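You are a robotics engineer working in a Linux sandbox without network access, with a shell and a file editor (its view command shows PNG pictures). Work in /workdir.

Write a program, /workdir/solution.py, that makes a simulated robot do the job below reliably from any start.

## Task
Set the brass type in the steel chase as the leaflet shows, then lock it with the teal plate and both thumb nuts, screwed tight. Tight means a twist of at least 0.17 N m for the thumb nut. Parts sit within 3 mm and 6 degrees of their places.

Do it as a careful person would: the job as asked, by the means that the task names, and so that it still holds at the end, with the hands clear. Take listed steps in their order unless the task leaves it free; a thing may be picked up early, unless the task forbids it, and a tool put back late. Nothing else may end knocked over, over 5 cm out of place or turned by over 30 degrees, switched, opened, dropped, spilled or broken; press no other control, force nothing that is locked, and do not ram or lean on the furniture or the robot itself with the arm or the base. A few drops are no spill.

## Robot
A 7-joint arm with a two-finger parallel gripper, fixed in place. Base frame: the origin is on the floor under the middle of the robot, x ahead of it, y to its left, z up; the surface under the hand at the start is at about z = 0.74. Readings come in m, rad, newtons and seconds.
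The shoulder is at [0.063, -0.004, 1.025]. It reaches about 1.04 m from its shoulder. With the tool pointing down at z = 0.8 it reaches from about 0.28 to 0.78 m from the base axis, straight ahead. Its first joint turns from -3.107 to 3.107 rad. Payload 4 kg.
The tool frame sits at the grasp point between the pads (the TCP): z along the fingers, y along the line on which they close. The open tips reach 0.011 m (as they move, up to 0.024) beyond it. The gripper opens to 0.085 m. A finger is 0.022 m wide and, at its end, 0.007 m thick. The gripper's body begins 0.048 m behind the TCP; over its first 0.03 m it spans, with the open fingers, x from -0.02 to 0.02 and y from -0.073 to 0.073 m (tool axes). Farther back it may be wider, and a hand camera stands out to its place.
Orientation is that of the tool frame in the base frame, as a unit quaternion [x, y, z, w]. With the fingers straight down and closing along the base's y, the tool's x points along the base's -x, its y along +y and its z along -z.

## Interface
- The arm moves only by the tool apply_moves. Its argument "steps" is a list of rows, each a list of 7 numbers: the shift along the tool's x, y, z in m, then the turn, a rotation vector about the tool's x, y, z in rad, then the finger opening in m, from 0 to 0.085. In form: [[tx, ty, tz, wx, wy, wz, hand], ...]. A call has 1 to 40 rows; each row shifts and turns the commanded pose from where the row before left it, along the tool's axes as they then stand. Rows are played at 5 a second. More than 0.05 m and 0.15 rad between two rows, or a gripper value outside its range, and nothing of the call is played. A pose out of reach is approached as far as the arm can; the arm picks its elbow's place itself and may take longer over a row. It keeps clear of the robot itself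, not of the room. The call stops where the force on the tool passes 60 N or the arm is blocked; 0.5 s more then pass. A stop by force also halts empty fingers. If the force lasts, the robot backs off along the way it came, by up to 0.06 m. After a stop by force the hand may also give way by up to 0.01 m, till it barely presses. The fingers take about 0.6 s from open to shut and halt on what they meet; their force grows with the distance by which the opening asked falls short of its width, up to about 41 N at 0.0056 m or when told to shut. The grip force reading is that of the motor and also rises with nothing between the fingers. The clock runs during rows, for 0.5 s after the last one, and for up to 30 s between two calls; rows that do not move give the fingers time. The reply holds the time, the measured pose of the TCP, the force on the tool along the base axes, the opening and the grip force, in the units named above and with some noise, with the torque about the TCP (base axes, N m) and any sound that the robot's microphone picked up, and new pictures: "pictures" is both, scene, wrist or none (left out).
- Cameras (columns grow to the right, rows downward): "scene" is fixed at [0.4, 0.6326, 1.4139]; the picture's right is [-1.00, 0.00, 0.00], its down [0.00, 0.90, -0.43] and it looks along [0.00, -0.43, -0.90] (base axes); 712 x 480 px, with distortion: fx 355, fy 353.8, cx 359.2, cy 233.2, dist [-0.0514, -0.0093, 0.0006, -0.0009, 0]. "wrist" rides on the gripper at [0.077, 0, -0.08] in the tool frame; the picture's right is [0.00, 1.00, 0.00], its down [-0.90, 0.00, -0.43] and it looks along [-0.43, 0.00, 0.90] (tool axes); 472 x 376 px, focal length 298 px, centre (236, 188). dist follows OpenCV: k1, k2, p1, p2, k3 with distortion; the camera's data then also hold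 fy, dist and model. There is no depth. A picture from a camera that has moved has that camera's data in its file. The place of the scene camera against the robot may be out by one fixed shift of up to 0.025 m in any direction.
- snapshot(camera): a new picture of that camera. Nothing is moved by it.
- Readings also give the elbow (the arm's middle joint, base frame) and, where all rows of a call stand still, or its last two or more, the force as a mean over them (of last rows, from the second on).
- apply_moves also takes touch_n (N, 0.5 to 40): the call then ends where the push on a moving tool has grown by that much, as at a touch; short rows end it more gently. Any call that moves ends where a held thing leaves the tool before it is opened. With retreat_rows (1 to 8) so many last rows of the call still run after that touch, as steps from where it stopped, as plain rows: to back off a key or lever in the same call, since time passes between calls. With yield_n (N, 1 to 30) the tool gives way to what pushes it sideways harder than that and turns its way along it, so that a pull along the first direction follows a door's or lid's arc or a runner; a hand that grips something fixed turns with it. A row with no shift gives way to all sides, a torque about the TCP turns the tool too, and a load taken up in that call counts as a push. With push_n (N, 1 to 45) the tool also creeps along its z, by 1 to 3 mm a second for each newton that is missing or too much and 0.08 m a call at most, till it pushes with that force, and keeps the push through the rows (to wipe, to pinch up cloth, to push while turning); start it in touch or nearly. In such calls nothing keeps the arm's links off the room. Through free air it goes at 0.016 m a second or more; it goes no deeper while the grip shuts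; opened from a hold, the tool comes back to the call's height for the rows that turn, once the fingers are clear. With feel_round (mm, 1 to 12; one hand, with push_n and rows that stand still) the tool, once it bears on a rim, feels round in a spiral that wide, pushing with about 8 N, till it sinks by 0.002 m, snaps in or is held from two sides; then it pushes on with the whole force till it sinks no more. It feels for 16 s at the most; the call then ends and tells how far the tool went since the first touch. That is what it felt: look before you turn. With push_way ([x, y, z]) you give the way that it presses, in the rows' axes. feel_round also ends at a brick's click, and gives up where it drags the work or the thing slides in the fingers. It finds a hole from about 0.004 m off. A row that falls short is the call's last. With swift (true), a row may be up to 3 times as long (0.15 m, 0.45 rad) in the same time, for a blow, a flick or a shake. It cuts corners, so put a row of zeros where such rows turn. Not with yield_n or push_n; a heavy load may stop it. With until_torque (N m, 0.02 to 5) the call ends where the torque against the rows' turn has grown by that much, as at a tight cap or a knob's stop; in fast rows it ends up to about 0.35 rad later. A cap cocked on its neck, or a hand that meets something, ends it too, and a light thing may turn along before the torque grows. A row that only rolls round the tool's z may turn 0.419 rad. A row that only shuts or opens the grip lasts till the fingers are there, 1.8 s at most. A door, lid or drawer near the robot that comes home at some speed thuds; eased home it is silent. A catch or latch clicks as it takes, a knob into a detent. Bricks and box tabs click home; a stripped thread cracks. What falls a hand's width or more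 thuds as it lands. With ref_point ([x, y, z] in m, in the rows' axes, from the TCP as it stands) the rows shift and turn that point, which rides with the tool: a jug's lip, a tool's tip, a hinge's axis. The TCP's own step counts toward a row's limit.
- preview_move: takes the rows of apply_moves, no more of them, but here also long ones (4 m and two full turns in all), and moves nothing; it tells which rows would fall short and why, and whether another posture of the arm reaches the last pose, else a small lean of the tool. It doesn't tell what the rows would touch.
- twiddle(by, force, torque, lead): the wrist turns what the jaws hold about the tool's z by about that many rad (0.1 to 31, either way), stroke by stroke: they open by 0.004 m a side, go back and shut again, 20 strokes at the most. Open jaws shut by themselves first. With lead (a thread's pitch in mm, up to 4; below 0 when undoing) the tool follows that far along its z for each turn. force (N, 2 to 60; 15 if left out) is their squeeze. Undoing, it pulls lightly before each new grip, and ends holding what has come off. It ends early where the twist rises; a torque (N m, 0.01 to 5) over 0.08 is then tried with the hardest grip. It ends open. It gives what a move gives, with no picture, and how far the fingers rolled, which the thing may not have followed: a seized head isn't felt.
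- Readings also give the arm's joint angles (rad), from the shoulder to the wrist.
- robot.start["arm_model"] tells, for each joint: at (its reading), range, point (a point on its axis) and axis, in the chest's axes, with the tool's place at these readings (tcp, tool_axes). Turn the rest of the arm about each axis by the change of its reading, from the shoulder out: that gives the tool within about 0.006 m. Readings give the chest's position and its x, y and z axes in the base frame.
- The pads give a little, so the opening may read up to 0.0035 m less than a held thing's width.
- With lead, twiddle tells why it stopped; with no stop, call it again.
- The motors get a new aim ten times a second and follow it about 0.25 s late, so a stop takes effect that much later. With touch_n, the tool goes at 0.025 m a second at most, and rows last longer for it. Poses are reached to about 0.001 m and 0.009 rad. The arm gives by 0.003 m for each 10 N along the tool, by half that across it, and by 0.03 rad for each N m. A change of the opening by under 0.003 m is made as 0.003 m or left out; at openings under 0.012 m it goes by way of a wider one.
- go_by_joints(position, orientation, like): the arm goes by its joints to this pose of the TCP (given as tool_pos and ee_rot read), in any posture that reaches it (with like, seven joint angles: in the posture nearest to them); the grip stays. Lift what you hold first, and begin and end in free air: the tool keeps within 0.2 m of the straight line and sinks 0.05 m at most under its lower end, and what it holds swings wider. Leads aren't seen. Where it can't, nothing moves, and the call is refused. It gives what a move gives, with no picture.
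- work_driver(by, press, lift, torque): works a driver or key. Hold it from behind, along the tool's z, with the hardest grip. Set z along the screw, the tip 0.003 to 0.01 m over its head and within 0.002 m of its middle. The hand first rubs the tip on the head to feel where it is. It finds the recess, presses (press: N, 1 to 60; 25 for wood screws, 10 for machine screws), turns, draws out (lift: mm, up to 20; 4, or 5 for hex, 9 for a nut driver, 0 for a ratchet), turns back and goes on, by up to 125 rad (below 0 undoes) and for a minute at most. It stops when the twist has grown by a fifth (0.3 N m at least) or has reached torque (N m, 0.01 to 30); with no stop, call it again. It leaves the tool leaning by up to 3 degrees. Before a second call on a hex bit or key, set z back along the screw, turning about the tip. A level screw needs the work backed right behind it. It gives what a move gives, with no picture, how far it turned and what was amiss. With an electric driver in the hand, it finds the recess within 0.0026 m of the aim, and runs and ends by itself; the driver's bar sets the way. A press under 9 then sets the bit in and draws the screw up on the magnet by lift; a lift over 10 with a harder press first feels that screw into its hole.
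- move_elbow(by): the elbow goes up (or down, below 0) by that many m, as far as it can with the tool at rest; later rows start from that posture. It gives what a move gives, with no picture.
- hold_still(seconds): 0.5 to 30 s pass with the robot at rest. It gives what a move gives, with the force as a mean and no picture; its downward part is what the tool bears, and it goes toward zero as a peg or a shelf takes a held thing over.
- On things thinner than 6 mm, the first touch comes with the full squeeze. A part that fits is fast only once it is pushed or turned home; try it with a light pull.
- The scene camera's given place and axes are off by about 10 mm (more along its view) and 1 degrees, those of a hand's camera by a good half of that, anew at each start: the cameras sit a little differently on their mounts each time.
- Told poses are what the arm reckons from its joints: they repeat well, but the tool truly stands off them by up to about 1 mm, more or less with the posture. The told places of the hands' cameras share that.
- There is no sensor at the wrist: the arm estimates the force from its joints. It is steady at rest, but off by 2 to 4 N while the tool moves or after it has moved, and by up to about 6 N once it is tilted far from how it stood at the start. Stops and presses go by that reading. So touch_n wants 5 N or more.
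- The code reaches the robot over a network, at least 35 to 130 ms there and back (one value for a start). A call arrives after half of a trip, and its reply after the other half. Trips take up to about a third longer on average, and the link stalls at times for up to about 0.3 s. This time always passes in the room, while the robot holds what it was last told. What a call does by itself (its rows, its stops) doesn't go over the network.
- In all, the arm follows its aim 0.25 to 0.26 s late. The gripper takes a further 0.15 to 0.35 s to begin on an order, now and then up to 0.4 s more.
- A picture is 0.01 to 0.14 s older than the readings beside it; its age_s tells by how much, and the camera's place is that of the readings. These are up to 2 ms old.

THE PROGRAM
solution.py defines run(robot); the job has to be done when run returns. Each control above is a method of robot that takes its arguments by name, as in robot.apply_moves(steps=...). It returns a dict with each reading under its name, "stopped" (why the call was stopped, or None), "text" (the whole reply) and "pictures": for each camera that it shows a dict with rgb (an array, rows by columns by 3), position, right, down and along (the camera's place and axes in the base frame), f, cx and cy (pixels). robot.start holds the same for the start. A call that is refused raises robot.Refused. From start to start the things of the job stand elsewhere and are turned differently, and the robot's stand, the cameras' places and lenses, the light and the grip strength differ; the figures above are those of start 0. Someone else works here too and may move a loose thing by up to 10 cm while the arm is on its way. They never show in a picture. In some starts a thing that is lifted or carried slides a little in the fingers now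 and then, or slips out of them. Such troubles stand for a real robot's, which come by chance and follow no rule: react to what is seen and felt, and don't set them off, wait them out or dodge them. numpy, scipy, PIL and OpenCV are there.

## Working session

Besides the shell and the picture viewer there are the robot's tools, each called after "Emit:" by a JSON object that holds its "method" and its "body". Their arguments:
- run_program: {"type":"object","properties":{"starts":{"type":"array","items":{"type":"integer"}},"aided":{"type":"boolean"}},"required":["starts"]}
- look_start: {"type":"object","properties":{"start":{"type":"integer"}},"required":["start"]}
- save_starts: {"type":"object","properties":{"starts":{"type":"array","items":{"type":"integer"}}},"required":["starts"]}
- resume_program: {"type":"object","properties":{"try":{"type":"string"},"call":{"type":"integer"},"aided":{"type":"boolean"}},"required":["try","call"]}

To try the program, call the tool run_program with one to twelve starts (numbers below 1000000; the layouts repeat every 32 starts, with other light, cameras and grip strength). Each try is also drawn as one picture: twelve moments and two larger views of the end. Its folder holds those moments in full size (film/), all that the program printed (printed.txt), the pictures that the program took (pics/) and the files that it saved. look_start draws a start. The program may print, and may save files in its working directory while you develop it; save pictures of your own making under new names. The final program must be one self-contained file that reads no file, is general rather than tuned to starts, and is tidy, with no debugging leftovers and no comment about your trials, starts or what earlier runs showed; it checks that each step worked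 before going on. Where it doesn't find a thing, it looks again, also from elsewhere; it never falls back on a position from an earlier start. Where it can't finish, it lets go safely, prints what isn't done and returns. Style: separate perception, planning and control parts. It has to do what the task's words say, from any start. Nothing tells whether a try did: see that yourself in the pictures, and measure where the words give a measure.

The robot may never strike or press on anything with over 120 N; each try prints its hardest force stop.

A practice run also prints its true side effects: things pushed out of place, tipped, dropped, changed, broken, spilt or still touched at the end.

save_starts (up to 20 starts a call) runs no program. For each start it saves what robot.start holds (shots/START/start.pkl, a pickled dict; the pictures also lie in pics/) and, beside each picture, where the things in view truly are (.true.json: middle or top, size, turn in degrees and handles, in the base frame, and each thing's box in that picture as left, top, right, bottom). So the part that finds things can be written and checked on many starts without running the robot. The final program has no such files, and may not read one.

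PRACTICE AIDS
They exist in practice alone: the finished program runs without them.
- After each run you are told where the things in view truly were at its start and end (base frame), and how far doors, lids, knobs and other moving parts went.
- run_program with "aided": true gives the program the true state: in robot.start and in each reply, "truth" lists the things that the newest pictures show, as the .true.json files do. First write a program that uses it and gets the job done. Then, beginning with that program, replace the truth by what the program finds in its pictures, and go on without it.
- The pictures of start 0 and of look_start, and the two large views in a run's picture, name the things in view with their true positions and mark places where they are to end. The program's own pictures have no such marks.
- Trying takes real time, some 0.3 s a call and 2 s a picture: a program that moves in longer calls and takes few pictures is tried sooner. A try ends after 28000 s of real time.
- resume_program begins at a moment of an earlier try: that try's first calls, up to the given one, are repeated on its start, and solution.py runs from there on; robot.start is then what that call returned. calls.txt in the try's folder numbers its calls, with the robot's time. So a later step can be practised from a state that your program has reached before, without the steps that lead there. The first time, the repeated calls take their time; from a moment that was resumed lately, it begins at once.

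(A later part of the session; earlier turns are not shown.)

```bash
cd /workdir; cat src/i_hand.py; cat src/j_job.py
```

```text
# =============================================================================
# Control: handling parts
# =============================================================================

ENTRY_GAP = 2.5 * MM
THREAD_PITCH = 1.0

# A nut is tight at 0.17 N m. It has to take one of the proof torques, which come down for a weak grip that
# slips on it, and is then given the last torque as far as the grip allows.
PROOF_TORQUES, LAST_TORQUE = (0.23, 0.23, 0.23, 0.21, 0.2, 0.19), 0.33
NUT_OPENING = 0.038

# How far a held part may have moved, in the tool's axes: without and with a turn between the pads.
HOLD_SLACKS = np.array([(0.7 * MM, 0.2 * MM, 3 * MM, 0.003, 0.003, 0.003),
                        (2 * MM, 0.2 * MM, 1.5 * MM, 0.005, 0.06, 0.005)])


class Mishap(Exception):
    """A step did not work. Round point, if one is given, things may no longer lie as they were seen."""

    def __init__(self, what, point=None):
        super().__init__(what)
        self.point = point


class Hand:
    """The arm at work on the bench. held is the part between the fingers, in the tool's frame."""

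    def __init__(self, arm, world):
        self.arm, self.world = arm, world
        self.held, self.grasp, self.width = None, None, 0.0
        self.early_touch, self.missed = 0.0, []

    @property
    def shapes(self):
        return hand_shapes(round(max(self.arm.aim, self.arm.opening), 3), self.held)

    def above(self, T):
        return lifted(T, self.shapes, self.world)

    def is_free(self, T):
        return air_limits(self.world).clearance(T, self.shapes) > 3 * MM

    def check_grip(self, went_well=True):
        """Raise a Mishap if the held part has left the fingers."""
        arm = self.arm
        if self.held and not went_well:
            arm.play([], rest=2)
        if self.held and arm.opening < arm.aim + 2.5 * MM:
            name, self.held = self.held.kind.name, None
            raise Mishap(f"the {name} slipped out of the fingers", arm.T[:3, 3])

    def check(self, went_well, doing):
        """Raise a Mishap if the held part has left the fingers or the arm was stopped."""
        self.check_grip(went_well)
        if not went_well:
            raise Mishap(f"the arm was stopped while {doing}")

    def rise(self):
        top = self.above(self.arm.T)
        if top[2, 3] > self.arm.T[2, 3] + 2 * MM:
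            self.check(self.arm.move(top, step=0.015), "rising")

    def keep_posture(self):
        """Bring the elbow back up if it has wandered, and untwist the arm high over the table."""
        arm, bench = self.arm, self.world.bench
        if abs(arm.joints[2]) > 0.4:
            arm.raise_elbow()
        if arm.is_twisted():
            hub = hub_pose(bench.middle, 0.42, bench.table + 0.25)
            self.check_grip(arm.move(shift(z=0.04) @ arm.T))
            for start in (pose(arm.T[:3, :3], hub[:3, 3]), hub, shift(z=0.1) @ hub):
                self.check_grip(arm.move(start))
                if arm.T[2, 3] > bench.table + 0.16 and arm.go_by_joints(hub):
                    break
        self.check_grip()

    def travel(self, goal, opening=None):
        """Go through the air to a pose, and open or shut empty jaws on the way."""
        self.rise()
        self.keep_posture()
        if opening is not None:
            self.arm.aim = opening
        route = plan_route(self.arm.T, goal, self.shapes, self.world, self.held is not None)
        if route is None:
            raise Mishap("there is no free way")
        self.check(self.arm.move(*route, step=0.03 if self.held else 0.045), "travelling")

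    def look_from(self, T):
        """A list with the picture from this pose, or an empty one if the hand does not get there."""
        try:
            self.travel(T, WIDE_OPEN)
        except Mishap:
            return []
        return [self.arm.look()]

    def withdraw(self):
        """Lift the hand well clear of the table."""
        bench = self.world.bench
        self.rise()
        self.travel(hub_pose(bench.middle, 0.42, bench.table + 0.25))

    def creep(self, goal, touch=12.0):
        """Go straight to a pose near things. Returns whether nothing was in the way."""
        went_well = self.arm.move(goal, step=0.005, touch_n=touch)
        self.check_grip()
        return went_well

    def steady(self, goal, slack=0.3 * MM):
        """Take out what the last move left of its error."""
        for _ in range(2):
            if distance_across(self.arm.T[:3, 3], goal[:3, 3]) > slack:
                self.check(self.arm.move(goal, rest=1), "lining up")

    def let_go(self, spare):
        self.held = None
        self.arm.grip(self.width + spare)

    def hover_over(self, part, grasp):
        """Stand over a grasp and check in a picture that the part is there. Returns the grasp on it as seen.

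        A part that was missed from here before, and then found again, is hidden by glare rather than gone.
        """
        world = self.world
        start = pose(p=0.02 * approach(grasp.goal)) @ grasp.goal
        self.travel(lifted(start, hand_shapes(grasp.opening), world), grasp.opening)
        slack = levelly(2 * MM, 0.1) if part.flat else levelly(MM, 0.02)
        seen = confirm(grasp.part, [self.arm.look()], world.bench, world.parts(part), slack)
        if seen is None and all(distance_across(part.p, point) > 5 * MM for point in self.missed):
            self.missed.append(part.p)
            raise Mishap(f"the {part.kind.name} is not where it was seen", part.p)
        return grasp.on(seen or grasp.part)

    def take(self, part, grasp):
        arm, name = self.arm, part.kind.name
        grasp = self.hover_over(part, grasp)
        self.world.setbacks.append(grasp.goal)
        if not self.creep(grasp.goal):
            raise Mishap(f"the fingers met something on their way to the {name}", part.p)
        arm.grip(grasp.width - 8 * MM)
        slack = (2.5 if grasp.part.known else 4.7) * MM
        if not -slack < arm.opening - grasp.width < slack + grasp.excess:
            arm.grip(grasp.opening)
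            raise Mishap(f"the fingers did not shut on the {name}", part.p)
        T = squared_to(inverse(arm.T) @ grasp.part.T, np.array([0.0, 1.0, 0.0]))
        T[1, 3] = 0.0
        self.held, self.grasp, self.width, self.early_touch = grasp.part.at(T), grasp, arm.opening, 0.0
        self.world.loose.remove(part)
        if not self.creep(pose(p=0.015 * approach(arm.T)) @ arm.T, touch=25):
            self.let_go(grasp.spare)
            raise Mishap(f"the {name} is stuck", part.p)
        self.rise()
        self.world.setbacks.pop()

    def put_down(self, end):
        """Stand the held part where end lies. If it touches equally early on two spots, it hangs that much lower."""
        goal = end.T @ inverse(self.held.T)
        self.travel(self.above(goal))
        self.creep(shift(z=-2 * MM) @ goal)
        early = self.arm.T[2, 3] - goal[2, 3]
        if early > 0.012 and abs(early - self.early_touch) > 3 * MM:
            self.early_touch = early
            self.world.setbacks.append(end.T)
            raise Mishap(f"the spot for the {end.kind.name} is not free", end.p)
        self.let_go(self.grasp.spare)
        self.world.loose.append(end)
        self.rise()

    def shove(self, start, end, opening):
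        """Push a part along with the finger tips."""
        self.world.setbacks.append(start)
        self.travel(self.above(start), opening)
        if self.creep(start):
            self.creep(end, touch=15)
            back = start[:3, 3] - end[:3, 3]
            self.arm.push(3 * MM * back / np.linalg.norm(back))
        self.rise()

    def bring(self, place):
        """Hold the part over its place, and see how it sits in the fingers and where the chase stands."""
        world = self.world
        self.travel(self.above(shift(z=0.012) @ world.chase @ place @ inverse(self.held.T)))
        view = self.arm.look()
        self.check_grip()
        expected = self.held.at(view.tool @ self.held.T)
        seen, tipped = [confirm(expected, [view], world.bench, [], slack, view.tool[:3, :3]) for slack in HOLD_SLACKS]
        if seen is not None:
            self.held = seen.at(inverse(view.tool) @ seen.T)
        if seen is None or tipped is None or not holds_well(self.held, inverse(view.tool) @ tipped.T, self.grasp):
            raise Mishap(f"the {expected.kind.name} has slid in the fingers")
        if not world.refit_chase([view], levelly(1.5 * MM, 0.02), [seen]):
            raise Mishap("the chase is not as it was seen", world.bench.middle)

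    def over_place(self, place, height, gap=0.0):
        """The tool pose that holds the part at a height over its place and a gap short of it."""
        return self.world.chase @ shift(gap, 0, height) @ place @ inverse(self.held.T)

    def height_over(self, place):
        return self.arm.T[2, 3] - self.over_place(place, 0.0)[2, 3]

    def push_home(self, stroke):
        """Push along the channel, then ease off so that the row does not spring back when it is let go."""
        arm, way = self.arm, -self.world.chase[:3, 0]
        start = arm.T[:3, 3]
        self.check(arm.push(stroke * way, rest=1), "pushing home")
        strain = stroke - (arm.T[:3, 3] - start) @ way
        if strain > 0.6 * MM:
            arm.push((0.3 * MM - strain) * way)

    def set_type(self, place):
        """Lower a die or spacer into its channel and push it home."""
        arm = self.arm
        self.bring(shift(x=ENTRY_GAP) @ place)
        mouth = self.over_place(place, RAIL_HEIGHT + 2.5 * MM, ENTRY_GAP)
        if not self.creep(mouth):
            raise Mishap("something is in the way in the chase", carry(self.world.chase, place[:3, 3]))
        self.steady(mouth, 0.4 * MM)
        arm.push(-5.5 * MM * UP, step=2 * MM, rest=1)
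        for aside in (1, -2, 3, -4):
            if self.height_over(place) > RAIL_HEIGHT - 1.2 * MM:
                arm.push(aside * MM * self.world.chase[:3, 1], rest=1)
        self.check_grip()
        if self.height_over(place) > RAIL_HEIGHT - 1.2 * MM:
            raise Mishap("the part does not enter its channel", carry(self.world.chase, place[:3, 3]))
        self.creep(self.over_place(place, -MM, ENTRY_GAP), touch=15)
        self.push_home(ENTRY_GAP + 1.5 * MM)
        self.let_go(5.5 * MM)
        self.rise()

    def find_studs(self, place, rim):
        """Lower the held plate or nut onto the studs, whose tops it meets at a height over its place."""
        self.bring(place)
        goal = self.over_place(place, rim + 1.5 * MM)
        if not self.creep(goal):
            raise Mishap("something lies on the studs", goal[:3, 3])
        self.steady(goal)
        self.arm.play([], rest=10, push_n=6, feel_round=2.5)
        self.check_grip()
        if self.height_over(place) > rim - 1.2 * MM:
            raise Mishap(f"the {self.held.kind.name} did not go onto the thread")

    def lay_plate(self, place):
        """Start the plate on the studs, let it slide down and press it onto the chase's floor."""
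        arm, world = self.arm, self.world
        self.find_studs(place, STUD_HEIGHT)
        self.let_go(8 * MM)
        self.rise()
        opening = 0.035
        R = arm.T[:3, :3] @ rot_z(np.pi / 2)
        top = carry(world.chase, (STUD_X, 0, PLATE_SIZE[2] + tip_reach(opening)))
        press = max((pose(R, top), pose(R @ rot_z(np.pi), top)), key=joint_room)
        self.travel(self.above(shift(z=0.02) @ press), opening)
        self.creep(shift(z=-2 * MM) @ press)
        seated = arm.T[2, 3] < press[2, 3] + 1.5 * MM
        self.rise()
        if not seated:
            raise Mishap("the plate does not go down", top)

    def over_stud(self, seat, height):
        """The tool pose, turned as it is now, whose fingers hold a nut that stands a height over its seat."""
        R = rot_z(lean_and_yaw(self.arm.T[:3, :3])[1]) @ DOWN
        return pose(R, seat + (height - NUT_HEIGHT / 2 + NUT_HOLD + tip_reach(2 * NUT_RADIUS)) * UP)

    def run_down(self, seat):
        """Turn the nut between the open fingers. Returns whether it took a proof torque."""
        for torque in PROOF_TORQUES:
            self.check(self.arm.move(self.over_stud(seat, 2.5 * MM), rest=1), "lining up")
            if self.arm.twiddle(4 * np.pi, THREAD_PITCH, torque):
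                return True
        return False

    def screw_on(self, place):
        """Start the held nut on its stud and run it down."""
        self.find_studs(place, STUD_HEIGHT - PLATE_SIZE[2])
        if self.height_over(place) < 1.5 * MM:
            self.held, self.grasp = self.held.turned_over(), self.grasp.turned_over()
            raise Mishap("the nut is upside down: it slides over the thread")
        seat = np.append(carry(self.arm.T, self.held.p)[:2], (self.world.chase @ place)[2, 3])
        self.held = None
        self.arm.twiddle(2 * np.pi, THREAD_PITCH, PROOF_TORQUES[0])
        self.run_down(seat)
        self.rise()

    def reach_round(self, nut):
        """Lower the open fingers round a nut that stands on its stud."""
        goal = pose(hub_pose(nut.p, 0, 0)[:3, :3], self.over_stud(nut.p, 2.5 * MM)[:3, 3])
        self.travel(lifted(goal, hand_shapes(NUT_OPENING), self.world), NUT_OPENING)
        if not self.creep(goal):
            raise Mishap("the fingers met something on their way to the nut", nut.p)

    def tighten(self, nut, place):
        """Turn a nut that is on its stud already. Returns whether it took a proof torque."""
        self.reach_round(nut)
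        tight = self.run_down(np.append(nut.p[:2], (self.world.chase @ place)[2, 3]))
        if tight:
            self.arm.twiddle(1.0, THREAD_PITCH, LAST_TORQUE)
        self.rise()
        return tight

    def unscrew(self, nut):
        """Take a nut off its stud and hold it."""
        arm = self.arm
        self.reach_round(nut)
        for _ in range(6):
            arm.twiddle(-4 * np.pi, THREAD_PITCH, 1.4 * LAST_TORQUE)
            if arm.opening < 2 * NUT_RADIUS + 2 * MM:
                break
        else:
            raise Mishap("the nut does not come off", nut.p)
        arm.grip(2 * NUT_RADIUS - 8 * MM)
        self.grasp = Grasp(nut, (NUT_HOLD - NUT_HEIGHT / 2) * UP, DOWN, 2 * NUT_RADIUS)
        self.held, self.width = nut.at(inverse(self.grasp.tool)), arm.opening
        if not self.creep(shift(z=0.015) @ arm.T, touch=15):
            self.let_go(0.012)
            raise Mishap("the nut does not come off", nut.p)


# =============================================================================
# The job
# =============================================================================

class GiveUp(Exception):
    """The job cannot be finished."""


def chase_guesses(arm):
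    """Look over the table from high up, from ever more places. Yields the pictures and a rough pose of the chase."""
    views = []
    for reach, bearings in ((0.55, (0.5, 0.15, -0.2)), (0.45, (-0.35, 0.0, 0.35)), (0.62, (0.35, 0.0, -0.25))):
        fresh = []
        for way in bearings:
            T = viewpoint(SHOULDER * (1, 1, 0) + reach * level(way) + TABLE_Z * UP, 0.39, way + np.pi)
            if arm.move(T) if views or fresh else arm.go_by_joints(T):
                fresh.append(arm.look())
        if not fresh:
            continue
        views += fresh
        arm.camera.mount = rough_mount(views)
        for view in views:
            view.mount_at(arm.camera.mount)
        score, chase = max(map(rough_chase, fresh), key=lambda match: match[0])
        if score > 0.16:
            yield list(views), chase


def measure_chase(arm, high_views, chase):
    """Find the leaflet, go round the chase and calibrate the camera. Returns the world and the pictures, or None."""
    middle = carry(chase, CHASE_MIDDLE)
    for aside in (-0.25, -0.08, 0.08, 0.25):
        T = plan_view(middle + (0.22, aside, 0.07), 0.36, 0.45, 0.0, arm.joints, lambda T: T[2, 3] > TABLE_Z + 0.27)
        if T is not None and arm.move(T):
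            high_views.append(arm.look())
    world = World(Bench(chase, find_leaflet(high_views, TABLE_Z)))
    hand, views = Hand(arm, world), []
    for yaw, slant, distance in ((90, 0.44, 0.17), (90, 0.1, 0.24), (132, 0.35, 0.22), (180, 0.44, 0.22),
                                 (222, 0.44, 0.22), (270, 0.1, 0.22), (270, 0.44, 0.17), (320, 0.44, 0.22)):
        T = viewpoint(middle, distance, np.radians(yaw), slant)
        if reachable(T) and hand.is_free(T):
            views += hand.look_from(T)
    for _, chase in sorted(map(rough_chase, views[1::2]), key=lambda match: -match[0]):
        mount, focal = arm.camera.mount, arm.camera.focal
        chase, share = calibrate(views, high_views, chase)
        if share > 0.7:
            return World(Bench(chase, find_leaflet(high_views, chase[2, 3] - CHASE_BASE))), views
        arm.camera.mount, arm.camera.focal = mount, focal
    hand.withdraw()
    return None


def get_bearings(arm):
    for high_views, chase in chase_guesses(arm):
        found = measure_chase(arm, high_views, chase)
        if found is not None:
            return found
    raise GiveUp("the chase was not found")


class Job:
    """Fills the places one after another: look, plan, act, check."""

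    ATTEMPTS = 30

    def __init__(self, arm, world):
        self.arm, self.world = arm, world
        self.hand = Hand(arm, world)
        self.surveys, self.attempts, self.misses = 0, [0] * len(PLACES), [[] for _ in PLACES]

    def look_at(self, point, distance, slant=0.0, directions=(0.0,)):
        """Pictures of a point from those of the directions that the hand can get to."""
        views = []
        for toward in directions:
            T = plan_view(point, distance, slant, toward, self.arm.joints, self.is_free_for_view)
            if T is not None:
                views += self.hand.look_from(T)
        return views

    def look_round(self, point, distance, slant, directions):
        """As look_at, in the order that spares the last joint a long way back."""
        ordered = sorted(directions, key=lambda way: (way - bearing(point)) % (2 * np.pi))
        return self.look_at(point, distance, slant, ordered[::-1] if self.arm.joints[6] > 0 else ordered)

    def is_free_for_view(self, T):
        return air_limits(self.world).clearance(T, hand_shapes(WIDE_OPEN)) > 3 * MM

    def sweep(self):
        """Pictures of the whole bench; each further sweep looks from another side."""
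        bench, views = self.world.bench, []
        slant, toward = 0.4 * (self.surveys > 0), 2.1 * self.surveys
        self.surveys += 1
        for ahead, asides in ((0.125, np.linspace(0.36, -0.38, 6)), (0.0, np.linspace(-0.42, 0.42, 7)),
                              (-0.125, np.linspace(0.36, -0.38, 6))):
            for aside in asides:
                views += self.look_at(bench.middle + (ahead, aside, -CHASE_BASE), 0.25, slant, [toward])
        return views

    def first_survey(self, chase_views):
        world, views = self.world, self.sweep()
        seeing = [view for view in views if view.sees(world.bench.middle)]
        chase, _ = calibrate(chase_views + seeing, [view for view in views if view not in seeing], world.chase)
        world.bench = Bench(chase, world.bench.leaflet)
        self.arm.camera.table_colour = table_colour(views)
        world.bench.find_boards(views)
        world.update(views)

    def search(self, point):
        """Look anew at all that lies within a hand's breadth of a point."""
        spot = np.array([*point[:2], self.world.bench.table])
        views = self.look_round(spot, 0.27, 0.4, bearing(spot) + np.radians((45, 135, 225, 315)))
        if len(views) > 1:
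            self.world.update(views, spot, 0.13)

    def examine(self, part):
        """Look closely at a part from several sides. Returns the loose part that lies there now, or None."""
        if part.known:
            slant, directions = 0.6, bearing(part.p) + np.radians((65, 180, 295))
        else:
            flat = squared_to(part.T, UP)
            side = flat[:3, abs(flat[2, :3]).argmin()]
            slant, directions = 0.85, np.arctan2(side[1], side[0]) + np.radians((0, 90, 180, 270))
        views = self.look_round(part.p, 0.14 + 0.7 * max(part.kind.size), slant, directions)
        if len(views) < 2:
            raise Mishap(f"there is no clear look at the {part.kind.name}", part.p)
        self.world.update(views, part.p, 0.04)
        return self.world.part_at(part.p, 0.02)

    def rearrange(self, part, place):
        """Turn or shift a part, or else one of its neighbours; push them where they cannot be gripped."""
        hand, world = self.hand, self.world
        move = plan_rearranging(part, place, world)
        if move is None:
            part, move = plan_clearing(part, world) or (part, None)
        if move is not None:
            hand.take(part, move[0])
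            return hand.put_down(move[1])
        stroke = plan_loosening(part, world)
        if stroke is None:
            world.setbacks.append(part.T)
            raise Mishap(f"there is no way to take the {part.kind.name}", part.p)
        with contextlib.suppress(Mishap):
            hand.shove(*stroke)
        self.search(part.p + (stroke[1] - stroke[0])[:3, 3] / 2)

    def fit(self, part, grasp, number):
        """Take a part to its place."""
        hand, world = self.hand, self.world
        place = PLACES[number][1]
        hand.take(part, grasp)
        world.doubted.add(number)
        world.pushed_home.discard(number)
        if number in NUTS:
            hand.screw_on(place)
        elif number == PLATE:
            hand.lay_plate(place)
        else:
            hand.set_type(place)
            world.pushed_home.add(number)
            world.check_place(number, [self.arm.look()])

    def tighten(self, number):
        """Tighten a nut that stands on its stud, and see that it has gone down; else take it off again."""
        hand, world = self.hand, self.world
        tight = hand.tighten(world.started[number], PLACES[number][1])
        self.examine(world.in_place(number))
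        if number not in world.started:
            raise Mishap("the nut has left its stud", world.in_place(number).p)
        nut = world.started.pop(number)
        if tight and world.sits_in(nut, number):
            return world.filled.add(number)
        world.doubted.add(number)
        hand.unscrew(nut)
        raise Mishap("the nut did not run down its stud")

    def advance(self, number):
        """Do one thing toward filling a place."""
        world = self.world
        kind, place = PLACES[number]
        if number in world.doubted:
            self.examine(world.in_place(number))
            return world.doubted.discard(number)
        if number in world.started:
            return self.tighten(number)
        thought = in_the_way(number, world) or choose_part(kind, world, self.misses[number])
        if thought is None:
            if self.surveys > 4:
                raise GiveUp(f"no {kind.name} was found")
            return world.update(self.sweep())
        part = self.examine(thought)
        if number in world.filled or number in world.started:
            return
        if part is None:
            raise Mishap(f"the {thought.kind.name} is not where it was seen", thought.p)
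        if part.known and part.kind is not kind:
            self.misses[number].append(part.p)
            is_plain = part.flat and part.uprightness == 1 and not world.bench.is_on_chase(part.p)
            if part is in_the_way(number, world) or thought.known and not is_plain:
                self.rearrange(part, next(T for other, T in PLACES if other is part.kind))
            return
        grasp = plan_fitting(part, place, world, surroundings(world, part))
        if grasp is not None and world.setbacks_near(grasp.goal) < 2:
            self.fit(part, grasp, number)
        else:
            self.rearrange(part, place)

    def empty_hand(self):
        """Stand down whatever the hand still holds."""
        hand, world = self.hand, self.world
        for _ in range(4):
            if hand.held is None:
                return
            end = plan_standing_down(hand.held, hand.grasp, self.arm.T, world)
            try:
                hand.put_down(end)
            except Mishap as mishap:
                print("Trouble:", mishap)
                if mishap.point is None:
                    world.setbacks.append(end.T)
                if hand.held is None:
                    self.search(self.arm.T[:3, 3])
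        if hand.held is not None:
            raise GiveUp("a part could not be put down")

    def recover(self, mishap):
        print("Trouble:", mishap)
        self.empty_hand()
        if mishap.point is not None:
            self.search(mishap.point)

    def fill(self, count):
        """Fill the first so many places, in their order."""
        while self.world.open_places() and self.world.open_places()[0] < count:
            number = self.world.open_places()[0]
            self.attempts[number] += 1
            if self.attempts[number] > self.ATTEMPTS:
                raise GiveUp(f"the {PLACES[number][0].name} would not go into its place")
            try:
                self.advance(number)
            except Mishap as mishap:
                self.recover(mishap)

    def work(self):
        """Set the type, look it over once more, and lock it."""
        self.fill(PLATE)
        self.search(self.world.bench.middle)
        self.fill(len(PLACES))

    def finish(self):
        """Let go of anything that is still held, clear the work and say what is not done."""
        hand = self.hand
        with contextlib.suppress(Mishap):
            if hand.held is not None:
                hand.creep(shift(z=self.world.bench.table - self.arm.T[2, 3]) @ self.arm.T)
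                hand.let_go(8 * MM)
        with contextlib.suppress(Mishap):
            hand.withdraw()
        missing = [PLACES[number][0].name for number in self.world.open_places()]
        print("Not in place: " + ", ".join(missing) if missing else "The type is set and locked.")


def run(robot):
    arm = Arm(robot)
    try:
        world, chase_views = get_bearings(arm)
    except (GiveUp, Mishap) as trouble:
        return print("Nothing is done:", trouble)
    job = Job(arm, world)
    try:
        job.first_survey(chase_views)
        job.work()
    except (GiveUp, robot.Refused) as trouble:
        print("Giving up:", trouble)
    finally:
        job.finish()
```

```bash
cd /workdir; cat src/b_shapes.py; cat dev/t88.py; cat dev/t85.py; cat dev/lib.py | head -80
```

```text
# =============================================================================
# Shapes: the parts (origin in the middle, x along the row, y glyph-up, z out of the face)
# =============================================================================

BRASS, WOOD, TEAL, FACE, GLYPH, BLACK, TABLE, MAT, RIM = range(9)
DEPTH, DIE_HEIGHT, RELIEF = 0.020, 0.023, 0.003
MAT_HEIGHT = 0.006
LEAFLET_WIDTH, LEAFLET_HEIGHT = 0.445, 0.33
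PLATE_SIZE, HOLE_X, HOLE_RADIUS = (0.0538, 0.1159, 0.0098), 0.011, 0.00355
NUT_RADIUS, NUT_HEIGHT, NUT_WALL, BORE_RADIUS = 0.0121, 0.0117, 0.010, 0.0031
TURN_OVER = pose(rot_x(np.pi))


def arc(x, y, a, b, start, end, n):
    return [(x + a * np.cos(t), y + b * np.sin(t)) for t in np.radians(np.linspace(start, end, n))]


def mirrored(half):
    return half + [(-x, y) for x, y in half[::-1] if x]


def half_turned(half):
    return half + [(-x, -y) for x, y in half]


# The width of each die and the outlines of its glyph as it looks from above, in millimetres.
GLYPHS = {
    "K": (18.4, [[(7.8, -8), (7.8, 8), (4.3, 8), (4.3, 1.3), (-3.5, 8), (-7.8, 8), (-1.2, 1.2), (-7.8, -8),
                  (-3.8, -8), (1.6, -0.8), (4.3, -3), (4.3, -8)]]),
    "N": (19.9, [half_turned([(8.4, -8), (8.4, 8), (5.4, 8), (-5.1, -2.6), (-5.1, 8)])]),
    "A": (19.7, [mirrored([(3.5, -4.7), (4.7, -8), (8.3, -8), (2.1, 8)]), [(-2.1, -1.3), (0, 4.3), (2.1, -1.3)]]),
    "H": (20.4, [mirrored([(5.3, -1.7), (5.3, -8), (8.7, -8), (8.7, 8), (5.3, 8), (5.3, 1.7)])]),
    "T": (16.3, [mirrored([(1.7, -8), (1.7, 4.7), (6.7, 4.7), (6.7, 8)])]),
    "U": (21.6, [arc(0, -1, 9.2, 7, 180, 360, 11) + [(9.2, 8), (5.8, 8)] + arc(0, -1, 5.8, 3.6, 360, 180, 9)
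                 + [(-5.8, 8), (-9.2, 8)]]),
    "O": (20.8, [arc(0, 0, 8.9, 8, 0, 340, 18), arc(0, 0, 5.5, 4.8, 340, 0, 18)]),
    "Y": (18.9, [mirrored([(1.6, -8), (1.6, -1), (8.3, 8), (4.2, 8), (0, 2.3)])]),
    "heart": (15.9, [mirrored([(0, -6.3), (1.9, -3.8)] + arc(3.1, 2.6, 3.25, 4.1, -35, 150, 7) + [(0, 4)])]),
    "leaf": (17.6, [[(0.85, -7.9)] + arc(0, 1.9, 4.55, 6.4, -79, 259, 14) + [(-0.85, -7.9)],
                    [(-0.35, -3), (0.35, -3), (0.35, 5.5), (-0.35, 5.5)]]),
    "star": (17.9, [[(r * np.cos(t), r * np.sin(t) - 0.6)
                     for r, t in zip((7.9, 3.3) * 5, np.radians(90 + 36 * np.arange(10)))]]),
    "border": (52.4, [half_turned([(23, 0), (17.9, 5.15), (13.4, 0.7), (8.9, 5.15), (4.5, 0.7), (0, 5.15),
                                   (-4.5, 0.7), (-8.9, 5.15), (-13.4, 0.7), (-17.9, 5.15)])]),
}


def face_points(low, high, step):
    """Points spread over the faces of a box, with their normals and areas."""
    low, high = np.array(low), np.array(high)
    points, normals, areas = [], [], []
    for axis, side in itertools.product(range(3), (-1, 1)):
        counts = np.where(np.arange(3) == axis, 1, np.ceil((high - low) / step)).astype(int)
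        cells = (np.indices(counts).reshape(3, -1).T + 0.5) / counts
        cells[:, axis] = side > 0
        points.append(low + cells * (high - low))
        normals += [side * np.eye(3)[axis]] * len(cells)
        areas += [np.prod(np.delete(high - low, axis)) / len(cells)] * len(cells)
    return np.vstack(points), np.array(normals), np.array(areas)


def box_lines(low, high):
    loop = [(low[0], low[1]), (high[0], low[1]), (high[0], high[1]), (low[0], high[1])]
    return loop_lines(loop, high[2]) + loop_lines(loop, low[2]) + [((*p, low[2]), (*p, high[2])) for p in loop]


def circle_lines(x, y, z, radius, n):
    radius /= np.cos(np.pi / n)
    return loop_lines(arc(x, y, radius, radius, 0, 360 - 360 / n, n), z)


class Kind:
    """The shape and look of one kind of part.

    turns are the rotations that leave it as it was; rests are the ways in which it can lie on a face,
    edge_rests those in which it can be wedged in a channel.
    """

    def __init__(self, name, size, material, glyph=None, turns=(np.eye(3),), rests=(np.eye(3),)):
        self.name, self.size, self.material = name, np.array(size), material
        self.glyph, self.turns, self.rests = glyph, turns, rests
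        self.edge_rests = [rot_x(np.pi / 4) @ rest for rest in rests]
        self.half = self.size / 2
        self.body = (-self.half, self.half - RELIEF * UP * (glyph is not None))
        self.coarse_skin, self.fine_skin = [self.skin(max(self.size) ** 0.5 * k) for k in (0.036, 0.014)]
        self.edges, self.outline = [along_lines(lines, 1.2 * MM) for lines in (self.lines(), box_lines(*self.body))]

    def skin(self, step):
        points, normals, areas = face_points(*self.body, step)
        materials = np.full(len(points), self.material)
        if self.glyph is not None:
            materials[normals[:, 2] > 0] = FACE
        return points, normals, areas, materials

    def lines(self):
        lines = box_lines(*self.blocks()[0])
        for loop in self.glyph or []:
            lines += loop_lines(np.array(loop) * MM, self.half[2])
        return lines

    def blocks(self):
        bevel = 0.2 * MM * (self.material == WOOD)
        return [(self.body[0] + bevel, self.body[1] - bevel)]


class Plate(Kind):
    def lines(self):
        return box_lines(*self.body) + [line for s in (-1, 1)
                                        for line in circle_lines(HOLE_X, s * STUD_Y, self.half[2], HOLE_RADIUS, 14)]


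class Nut(Kind):
    def skin(self, step):
        points, normals, areas = face_points(self.body[0] + (NUT_HEIGHT - NUT_WALL) * UP, self.body[1], step)
        radii = np.hypot(points[:, 0], points[:, 1])
        wall = normals[:, 2] == 0
        normals[wall, :2] = points[wall, :2] / radii[wall, None]
        points[wall, :2] = normals[wall, :2] * NUT_RADIUS
        areas[wall] *= np.pi / 4
        keep = wall | ((radii < NUT_RADIUS) & (radii > BORE_RADIUS))
        return points[keep], normals[keep], areas[keep], np.full(keep.sum(), self.material)

    def lines(self):
        return circle_lines(0, 0, self.half[2], NUT_RADIUS, 36) + circle_lines(0, 0, self.half[2], BORE_RADIUS, 14)

    def blocks(self):
        return []


def make_kinds():
    same, half_turn = np.eye(3), rot_z(np.pi)
    on_sides = (same, rot_x(np.pi), rot_x(np.pi / 2), rot_x(-np.pi / 2), rot_y(np.pi / 2), rot_y(-np.pi / 2))
    flips = (same, rot_x(np.pi), rot_y(np.pi), half_turn)
    kinds = [Kind(name, (width * MM, DEPTH, DIE_HEIGHT), BRASS, loops, rests=on_sides[:4 if name == "border" else 6])
             for name, (width, loops) in GLYPHS.items()]
    kinds += [Kind("spacer", (0.014, DEPTH, DEPTH), WOOD, turns=flips, rests=(same, rot_y(np.pi / 2))),
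              Plate("plate", PLATE_SIZE, TEAL, turns=flips[:2]),
              Nut("nut", (2 * NUT_RADIUS, 2 * NUT_RADIUS, NUT_HEIGHT), BRASS,
                  turns=[rot_z(a) for a in np.radians(np.arange(0, 360, 20))])]
    kinds = {kind.name: kind for kind in kinds}
    for name in ("H", "N", "O", "border"):
        kinds[name].turns = (same, half_turn)
    return kinds


KINDS = make_kinds()

# The forme as the leaflet sets it: each row from the closed end of its channel on.
ROWS = (("spacer", "K", "N", "A", "H", "T", "spacer"),
        ("spacer", "heart", "U", "O", "Y", "leaf", "spacer"),
        ("border", "star", "border"))


def make_places():
    """Each kind of part with its pose in the chase, in the leaflet's order."""
    places = []
    for number, row in enumerate(ROWS):
        x = 0.0
        for kind in map(KINDS.get, row):
            places.append((kind, shift(x + kind.half[0], (1 - number) * ROW_PITCH, kind.half[2])))
            x += kind.size[0]
    places.append((KINDS["plate"], shift(STUD_X - HOLE_X, 0, PLATE_SIZE[2] / 2)))
    return places + [(KINDS["nut"], shift(STUD_X, s * STUD_Y, PLATE_SIZE[2] + NUT_HEIGHT / 2)) for s in (1, -1)]


PLACES = make_places()
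PLATE = sum(map(len, ROWS))
NUTS = (PLATE + 1, PLATE + 2)

# How far from its place a part may be seen: in a channel, and on the studs, which guide it sideways.
PLACE_SLACK, STUD_SLACK, PLACE_TURN = 2 * MM, np.array([3, 3, 2]) * MM, np.radians(5)
from lib import *
L,S=load_run('031_start70'); w,cam=state_at(S,697); part=w.part_at(np.array([.553,.317,0]),.02); place=PLACES[8][1]; world=w
print(part.T.round(2),underside(part),better_sides(part),part.handled,[(q.kind.name,(q.p*1000).round()) for q in w.loose if distance_across(q.p,part.p)<.15])
obstacles, spots = surroundings(world, part), free_spots(part, world)
print(np.array(spots))
options=carrying_options(part, better_sides(part)); print(len(options))
options = [(cost + world.setbacks_near(grasp.goal) - 3 * min(joint_room(grasp.goal), 0.25), grasp, rest) for cost, grasp, rest in options if reachable(grasp.goal)]
options.sort(key=lambda o:o[0]); tk=[(g,r) for _,g,r in options if can_take(g,obstacles)]; print(len(options),len(tk))
for g,r in tk[:12]:
    ends=[]
    e=plan_landing(g,r,spots,obstacles,lambda e:ends.append(e) or False)
    print(g.goal[2,2].round(2),joint_room(g.goal).round(2),(r.T@g.tool)[2,2].round(2),r.uprightness,len(ends),[plan_fitting(e,place,world,obstacles) is not None for e in ends[:5]])
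m=plan_rearranging(part,place,w); print(m[1].T.round(2))
e=m[1]; T=[grasp for _, grasp, _ in carrying_options(e, better_sides(e))[:40]]
print([(joint_room(e.T@g.tool).round(2),can_take(g.on(e),obstacles)) for g in T if joint_room(e.T@g.tool)>.2][:6])
from lib import *
for run,k,xyz in (('027_start55',614,(116,1)),('027_start53',605,(82,-3)),('027_start59',1052,(145,-26)),('027_start59',1052,(129,1)),('027_start59',914,(129,1)),('027_start56',1026,(62,-39))):
    L,S=load_run(run); w,cam=state_at(S,k); p=w.part_at(carry(w.chase,np.array([*xyz,0])*MM),.01); w.setbacks=[]; t=time.time()
    w.loose=[q for q in w.loose if not (k==605 and q.kind.name=='spacer')]
    m=plan_rearranging(p,next(T for o,T in PLACES if o is p.kind),w) or plan_clearing(p,w)
    st=plan_loosening(p,w); C=inverse(w.chase)
    print(run,k,p.kind.name,bool(m),st and ((C@st[0])[:3,3]*1000,(C@st[1])[:3,3]*1000,(C@st[0])[:3,1],st[0][2,2].round(2)),round(time.time()-t,1))
"""Load the pieces of src/ into one namespace for offline work."""
import glob, pickle, sys, time, os
sys.path.insert(0,'/workdir/dev')
for _f in sorted(glob.glob('/workdir/src/[a-z]_*.py')): exec(compile(open(_f).read(),_f,'exec'),globals())
from mont import mont
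np.set_printoptions(precision=3,suppress=True,linewidth=200)
def replies(run): return pickle.load(open(f'/workdir/runs/{run}/log.pkl','rb'))
def views_of(run,cam=None):
    R=[r for r in replies(run) if r.get('pictures') and 'wrist' in r['pictures']]
    cam=cam or Camera(R[0]['pictures']['wrist']); V=[]
    for r in R:
        v=View(r,cam); v.tag=r.get('tag'); v.truth=r.get('truth'); V.append(v)
    return V,cam
def crop(v,p,half=0.03,size=200,gain=1):
    p=np.array(p); c=v.project(p); r=half*v.camera.focal/((p-v.eye)@v.T[:3,2]); k=2*r/size
    A=np.array([[k,0,c[0]-r+k/2],[0,k,c[1]-r+k/2]])
    im=cv2.warpAffine(np.clip(v.rgb[...,::-1]*gain,0,255).astype(np.uint8),A,(size,size),flags=cv2.INTER_CUBIC|cv2.WARP_INVERSE_MAP)
    def pen(P,col=(0,255,0)):
        for u in (v.project(P)-A[:,2])/k:
            if abs(u).max()<5000: cv2.circle(im,(int(u[0]*16),int(u[1]*16)),5,col,-1,cv2.LINE_AA,4)
    return im,pen
def mosaic(V,xs,ys,z):
    X,Y=np.meshgrid(xs,ys); P=np.stack([X,Y,0*X+z],-1); best=np.full(X.shape,-1e9); out=np.zeros(X.shape+(3,),np.float32)
    for v in V:
        uv=v.project(P); ok=v.inside(uv)&~hidden(P.reshape(-1,3),v.eye,v.fingers(.004)).reshape(X.shape)
        sc=np.where(ok,-np.hypot(X-v.eye[0],Y-v.eye[1]),-1e10); m=sc>best; best[m]=sc[m]; out[m]=sample(v.rgb,uv)[m]
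    return out[...,::-1].clip(0,255).astype(np.uint8).copy()
def data009(s):
    M,f,C,tr=pickle.load(open('/workdir/dev/cal009.pkl','rb'))[s]; V,cam=views_of(f'009_start{s}'); cam.mount,cam.focal=M,f
    for v in V: v.mount_at(M)
    return V,cam,C,tr
S009=(0,1,9,11,15,17,18,27,45,62)
def short(n): return n.split()[1].upper() if n.startswith('letter') else {'locking plate':'plate','thumb nut':'nut'}.get(n,n.split()[0])
def bench009(s):
    V,cam,C,tr=data009(s); O=[v for v in V if v.tag in('over','tall')]; Sv=[v for v in V if v.tag=='survey']
    cam.table_colour=table_colour(Sv); B=Bench(C,find_leaflet(O,C[2,3]-CHASE_BASE)); B.find_boards(Sv)
    return V,Sv,B,tr
def show_part(part,v,size=150,gain=1.3):
    im,pen=crop(v,part.p,max(.024,max(part.kind.size)*.65),size,gain); P=carry(part.T,part.kind.edges[0])
    pen(P[~hidden(P,v.eye,[box(a,b,part.T) for a,b in part.kind.blocks()])]); return im
def compare(parts,tr,verbose=True):
    left=list(parts); out=[]
    for t in tr:
        n=short(t['name']); c=np.array(t['centre']); p=min(parts,key=lambda p:np.linalg.norm(p.p-c)); d=(p.p-c)*1000
        if np.linalg.norm(d)>10: out.append(f'MISSING {n} {c}'); continue
        if p in left: left.remove(p)
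        yaw=min(abs(np.degrees(wrap(heading(T)-np.radians(t['yaw'])))) for T in p.poses() ); tl=np.degrees(p.tilt)
        bad=(p.known and p.kind.name!=n) or (not p.known and t['tilt']<45) or np.abs(d).max()>1.7 or (t['tilt']<45 and yaw>4) or abs(tl-t['tilt'])>5
        if bad or verbose>1: out.append(f"{n}->{p.kind.name}{'' if p.known else '?'} d{d.round(1)} yaw {yaw:.0f} tilt {tl:.0f}/{t['tilt']}")
    return out,left
Part.tilt=property(lambda s:min(np.arccos(np.clip(T[2,2],-1,1)) for T in s.poses()))
def world009(s):
    B,P=pickle.load(open(f'/workdir/dev/world{s}.pkl','rb')); W=World(B)
    for n,T,k,f in P: p=Part(KINDS[n],T,0,k); p.flat=f; W.loose.append(p)
    return W
def load_run(run):
    L=replies(run); S=pickle.load(open(f'/workdir/runs/{run}/states.pkl','rb')); return L,S
def state_at(S,call):
    k=max(c for c in S if c<=call); s=pickle.loads(S[k]); cam=Camera.__new__(Camera); cam.__dict__.update(s['cam'])
    b=Bench.__new__(Bench); b.__dict__.update(s['bench']); w=World(b); w.filled=s['filled']; w.pushed_home=set(w.filled); w.setbacks=s['setbacks']
    for n,T,kn,f,h in s['loose']: p=Part(KINDS[n],T,0,kn); p.flat,p.handled=f,h; w.loose.append(p)
    w.started={n:Part(KINDS['nut'],T) for n,T in s.get('started',{}).items()}
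    return w,cam
def views_in(L,cam,a,b,base=0): return [View(r,cam) for r in L[a-base:b+1-base] if r.get('pictures') and 'wrist' in r['pictures']]
def bgr(v,g=1): return np.clip(v.rgb[...,::-1]*g,0,255).astype(np.uint8).copy()
def rows(L,a,b):
    for i in range(a,b+1):
        r=L[i]; print(i,r['tag'],'t%.0f'%r['time_s'],np.round(np.array(r['tool_pos'])*1000,1),r['contact_force'],'o%.1f'%(r['opening']*1000),'q3 %.2f'%r['joint angles'][2],(r['stopped'] or '')[:60],{k:r[k] for k in('fingers rolled','strokes','the tool went since the first touch') if k in r} or '')
```

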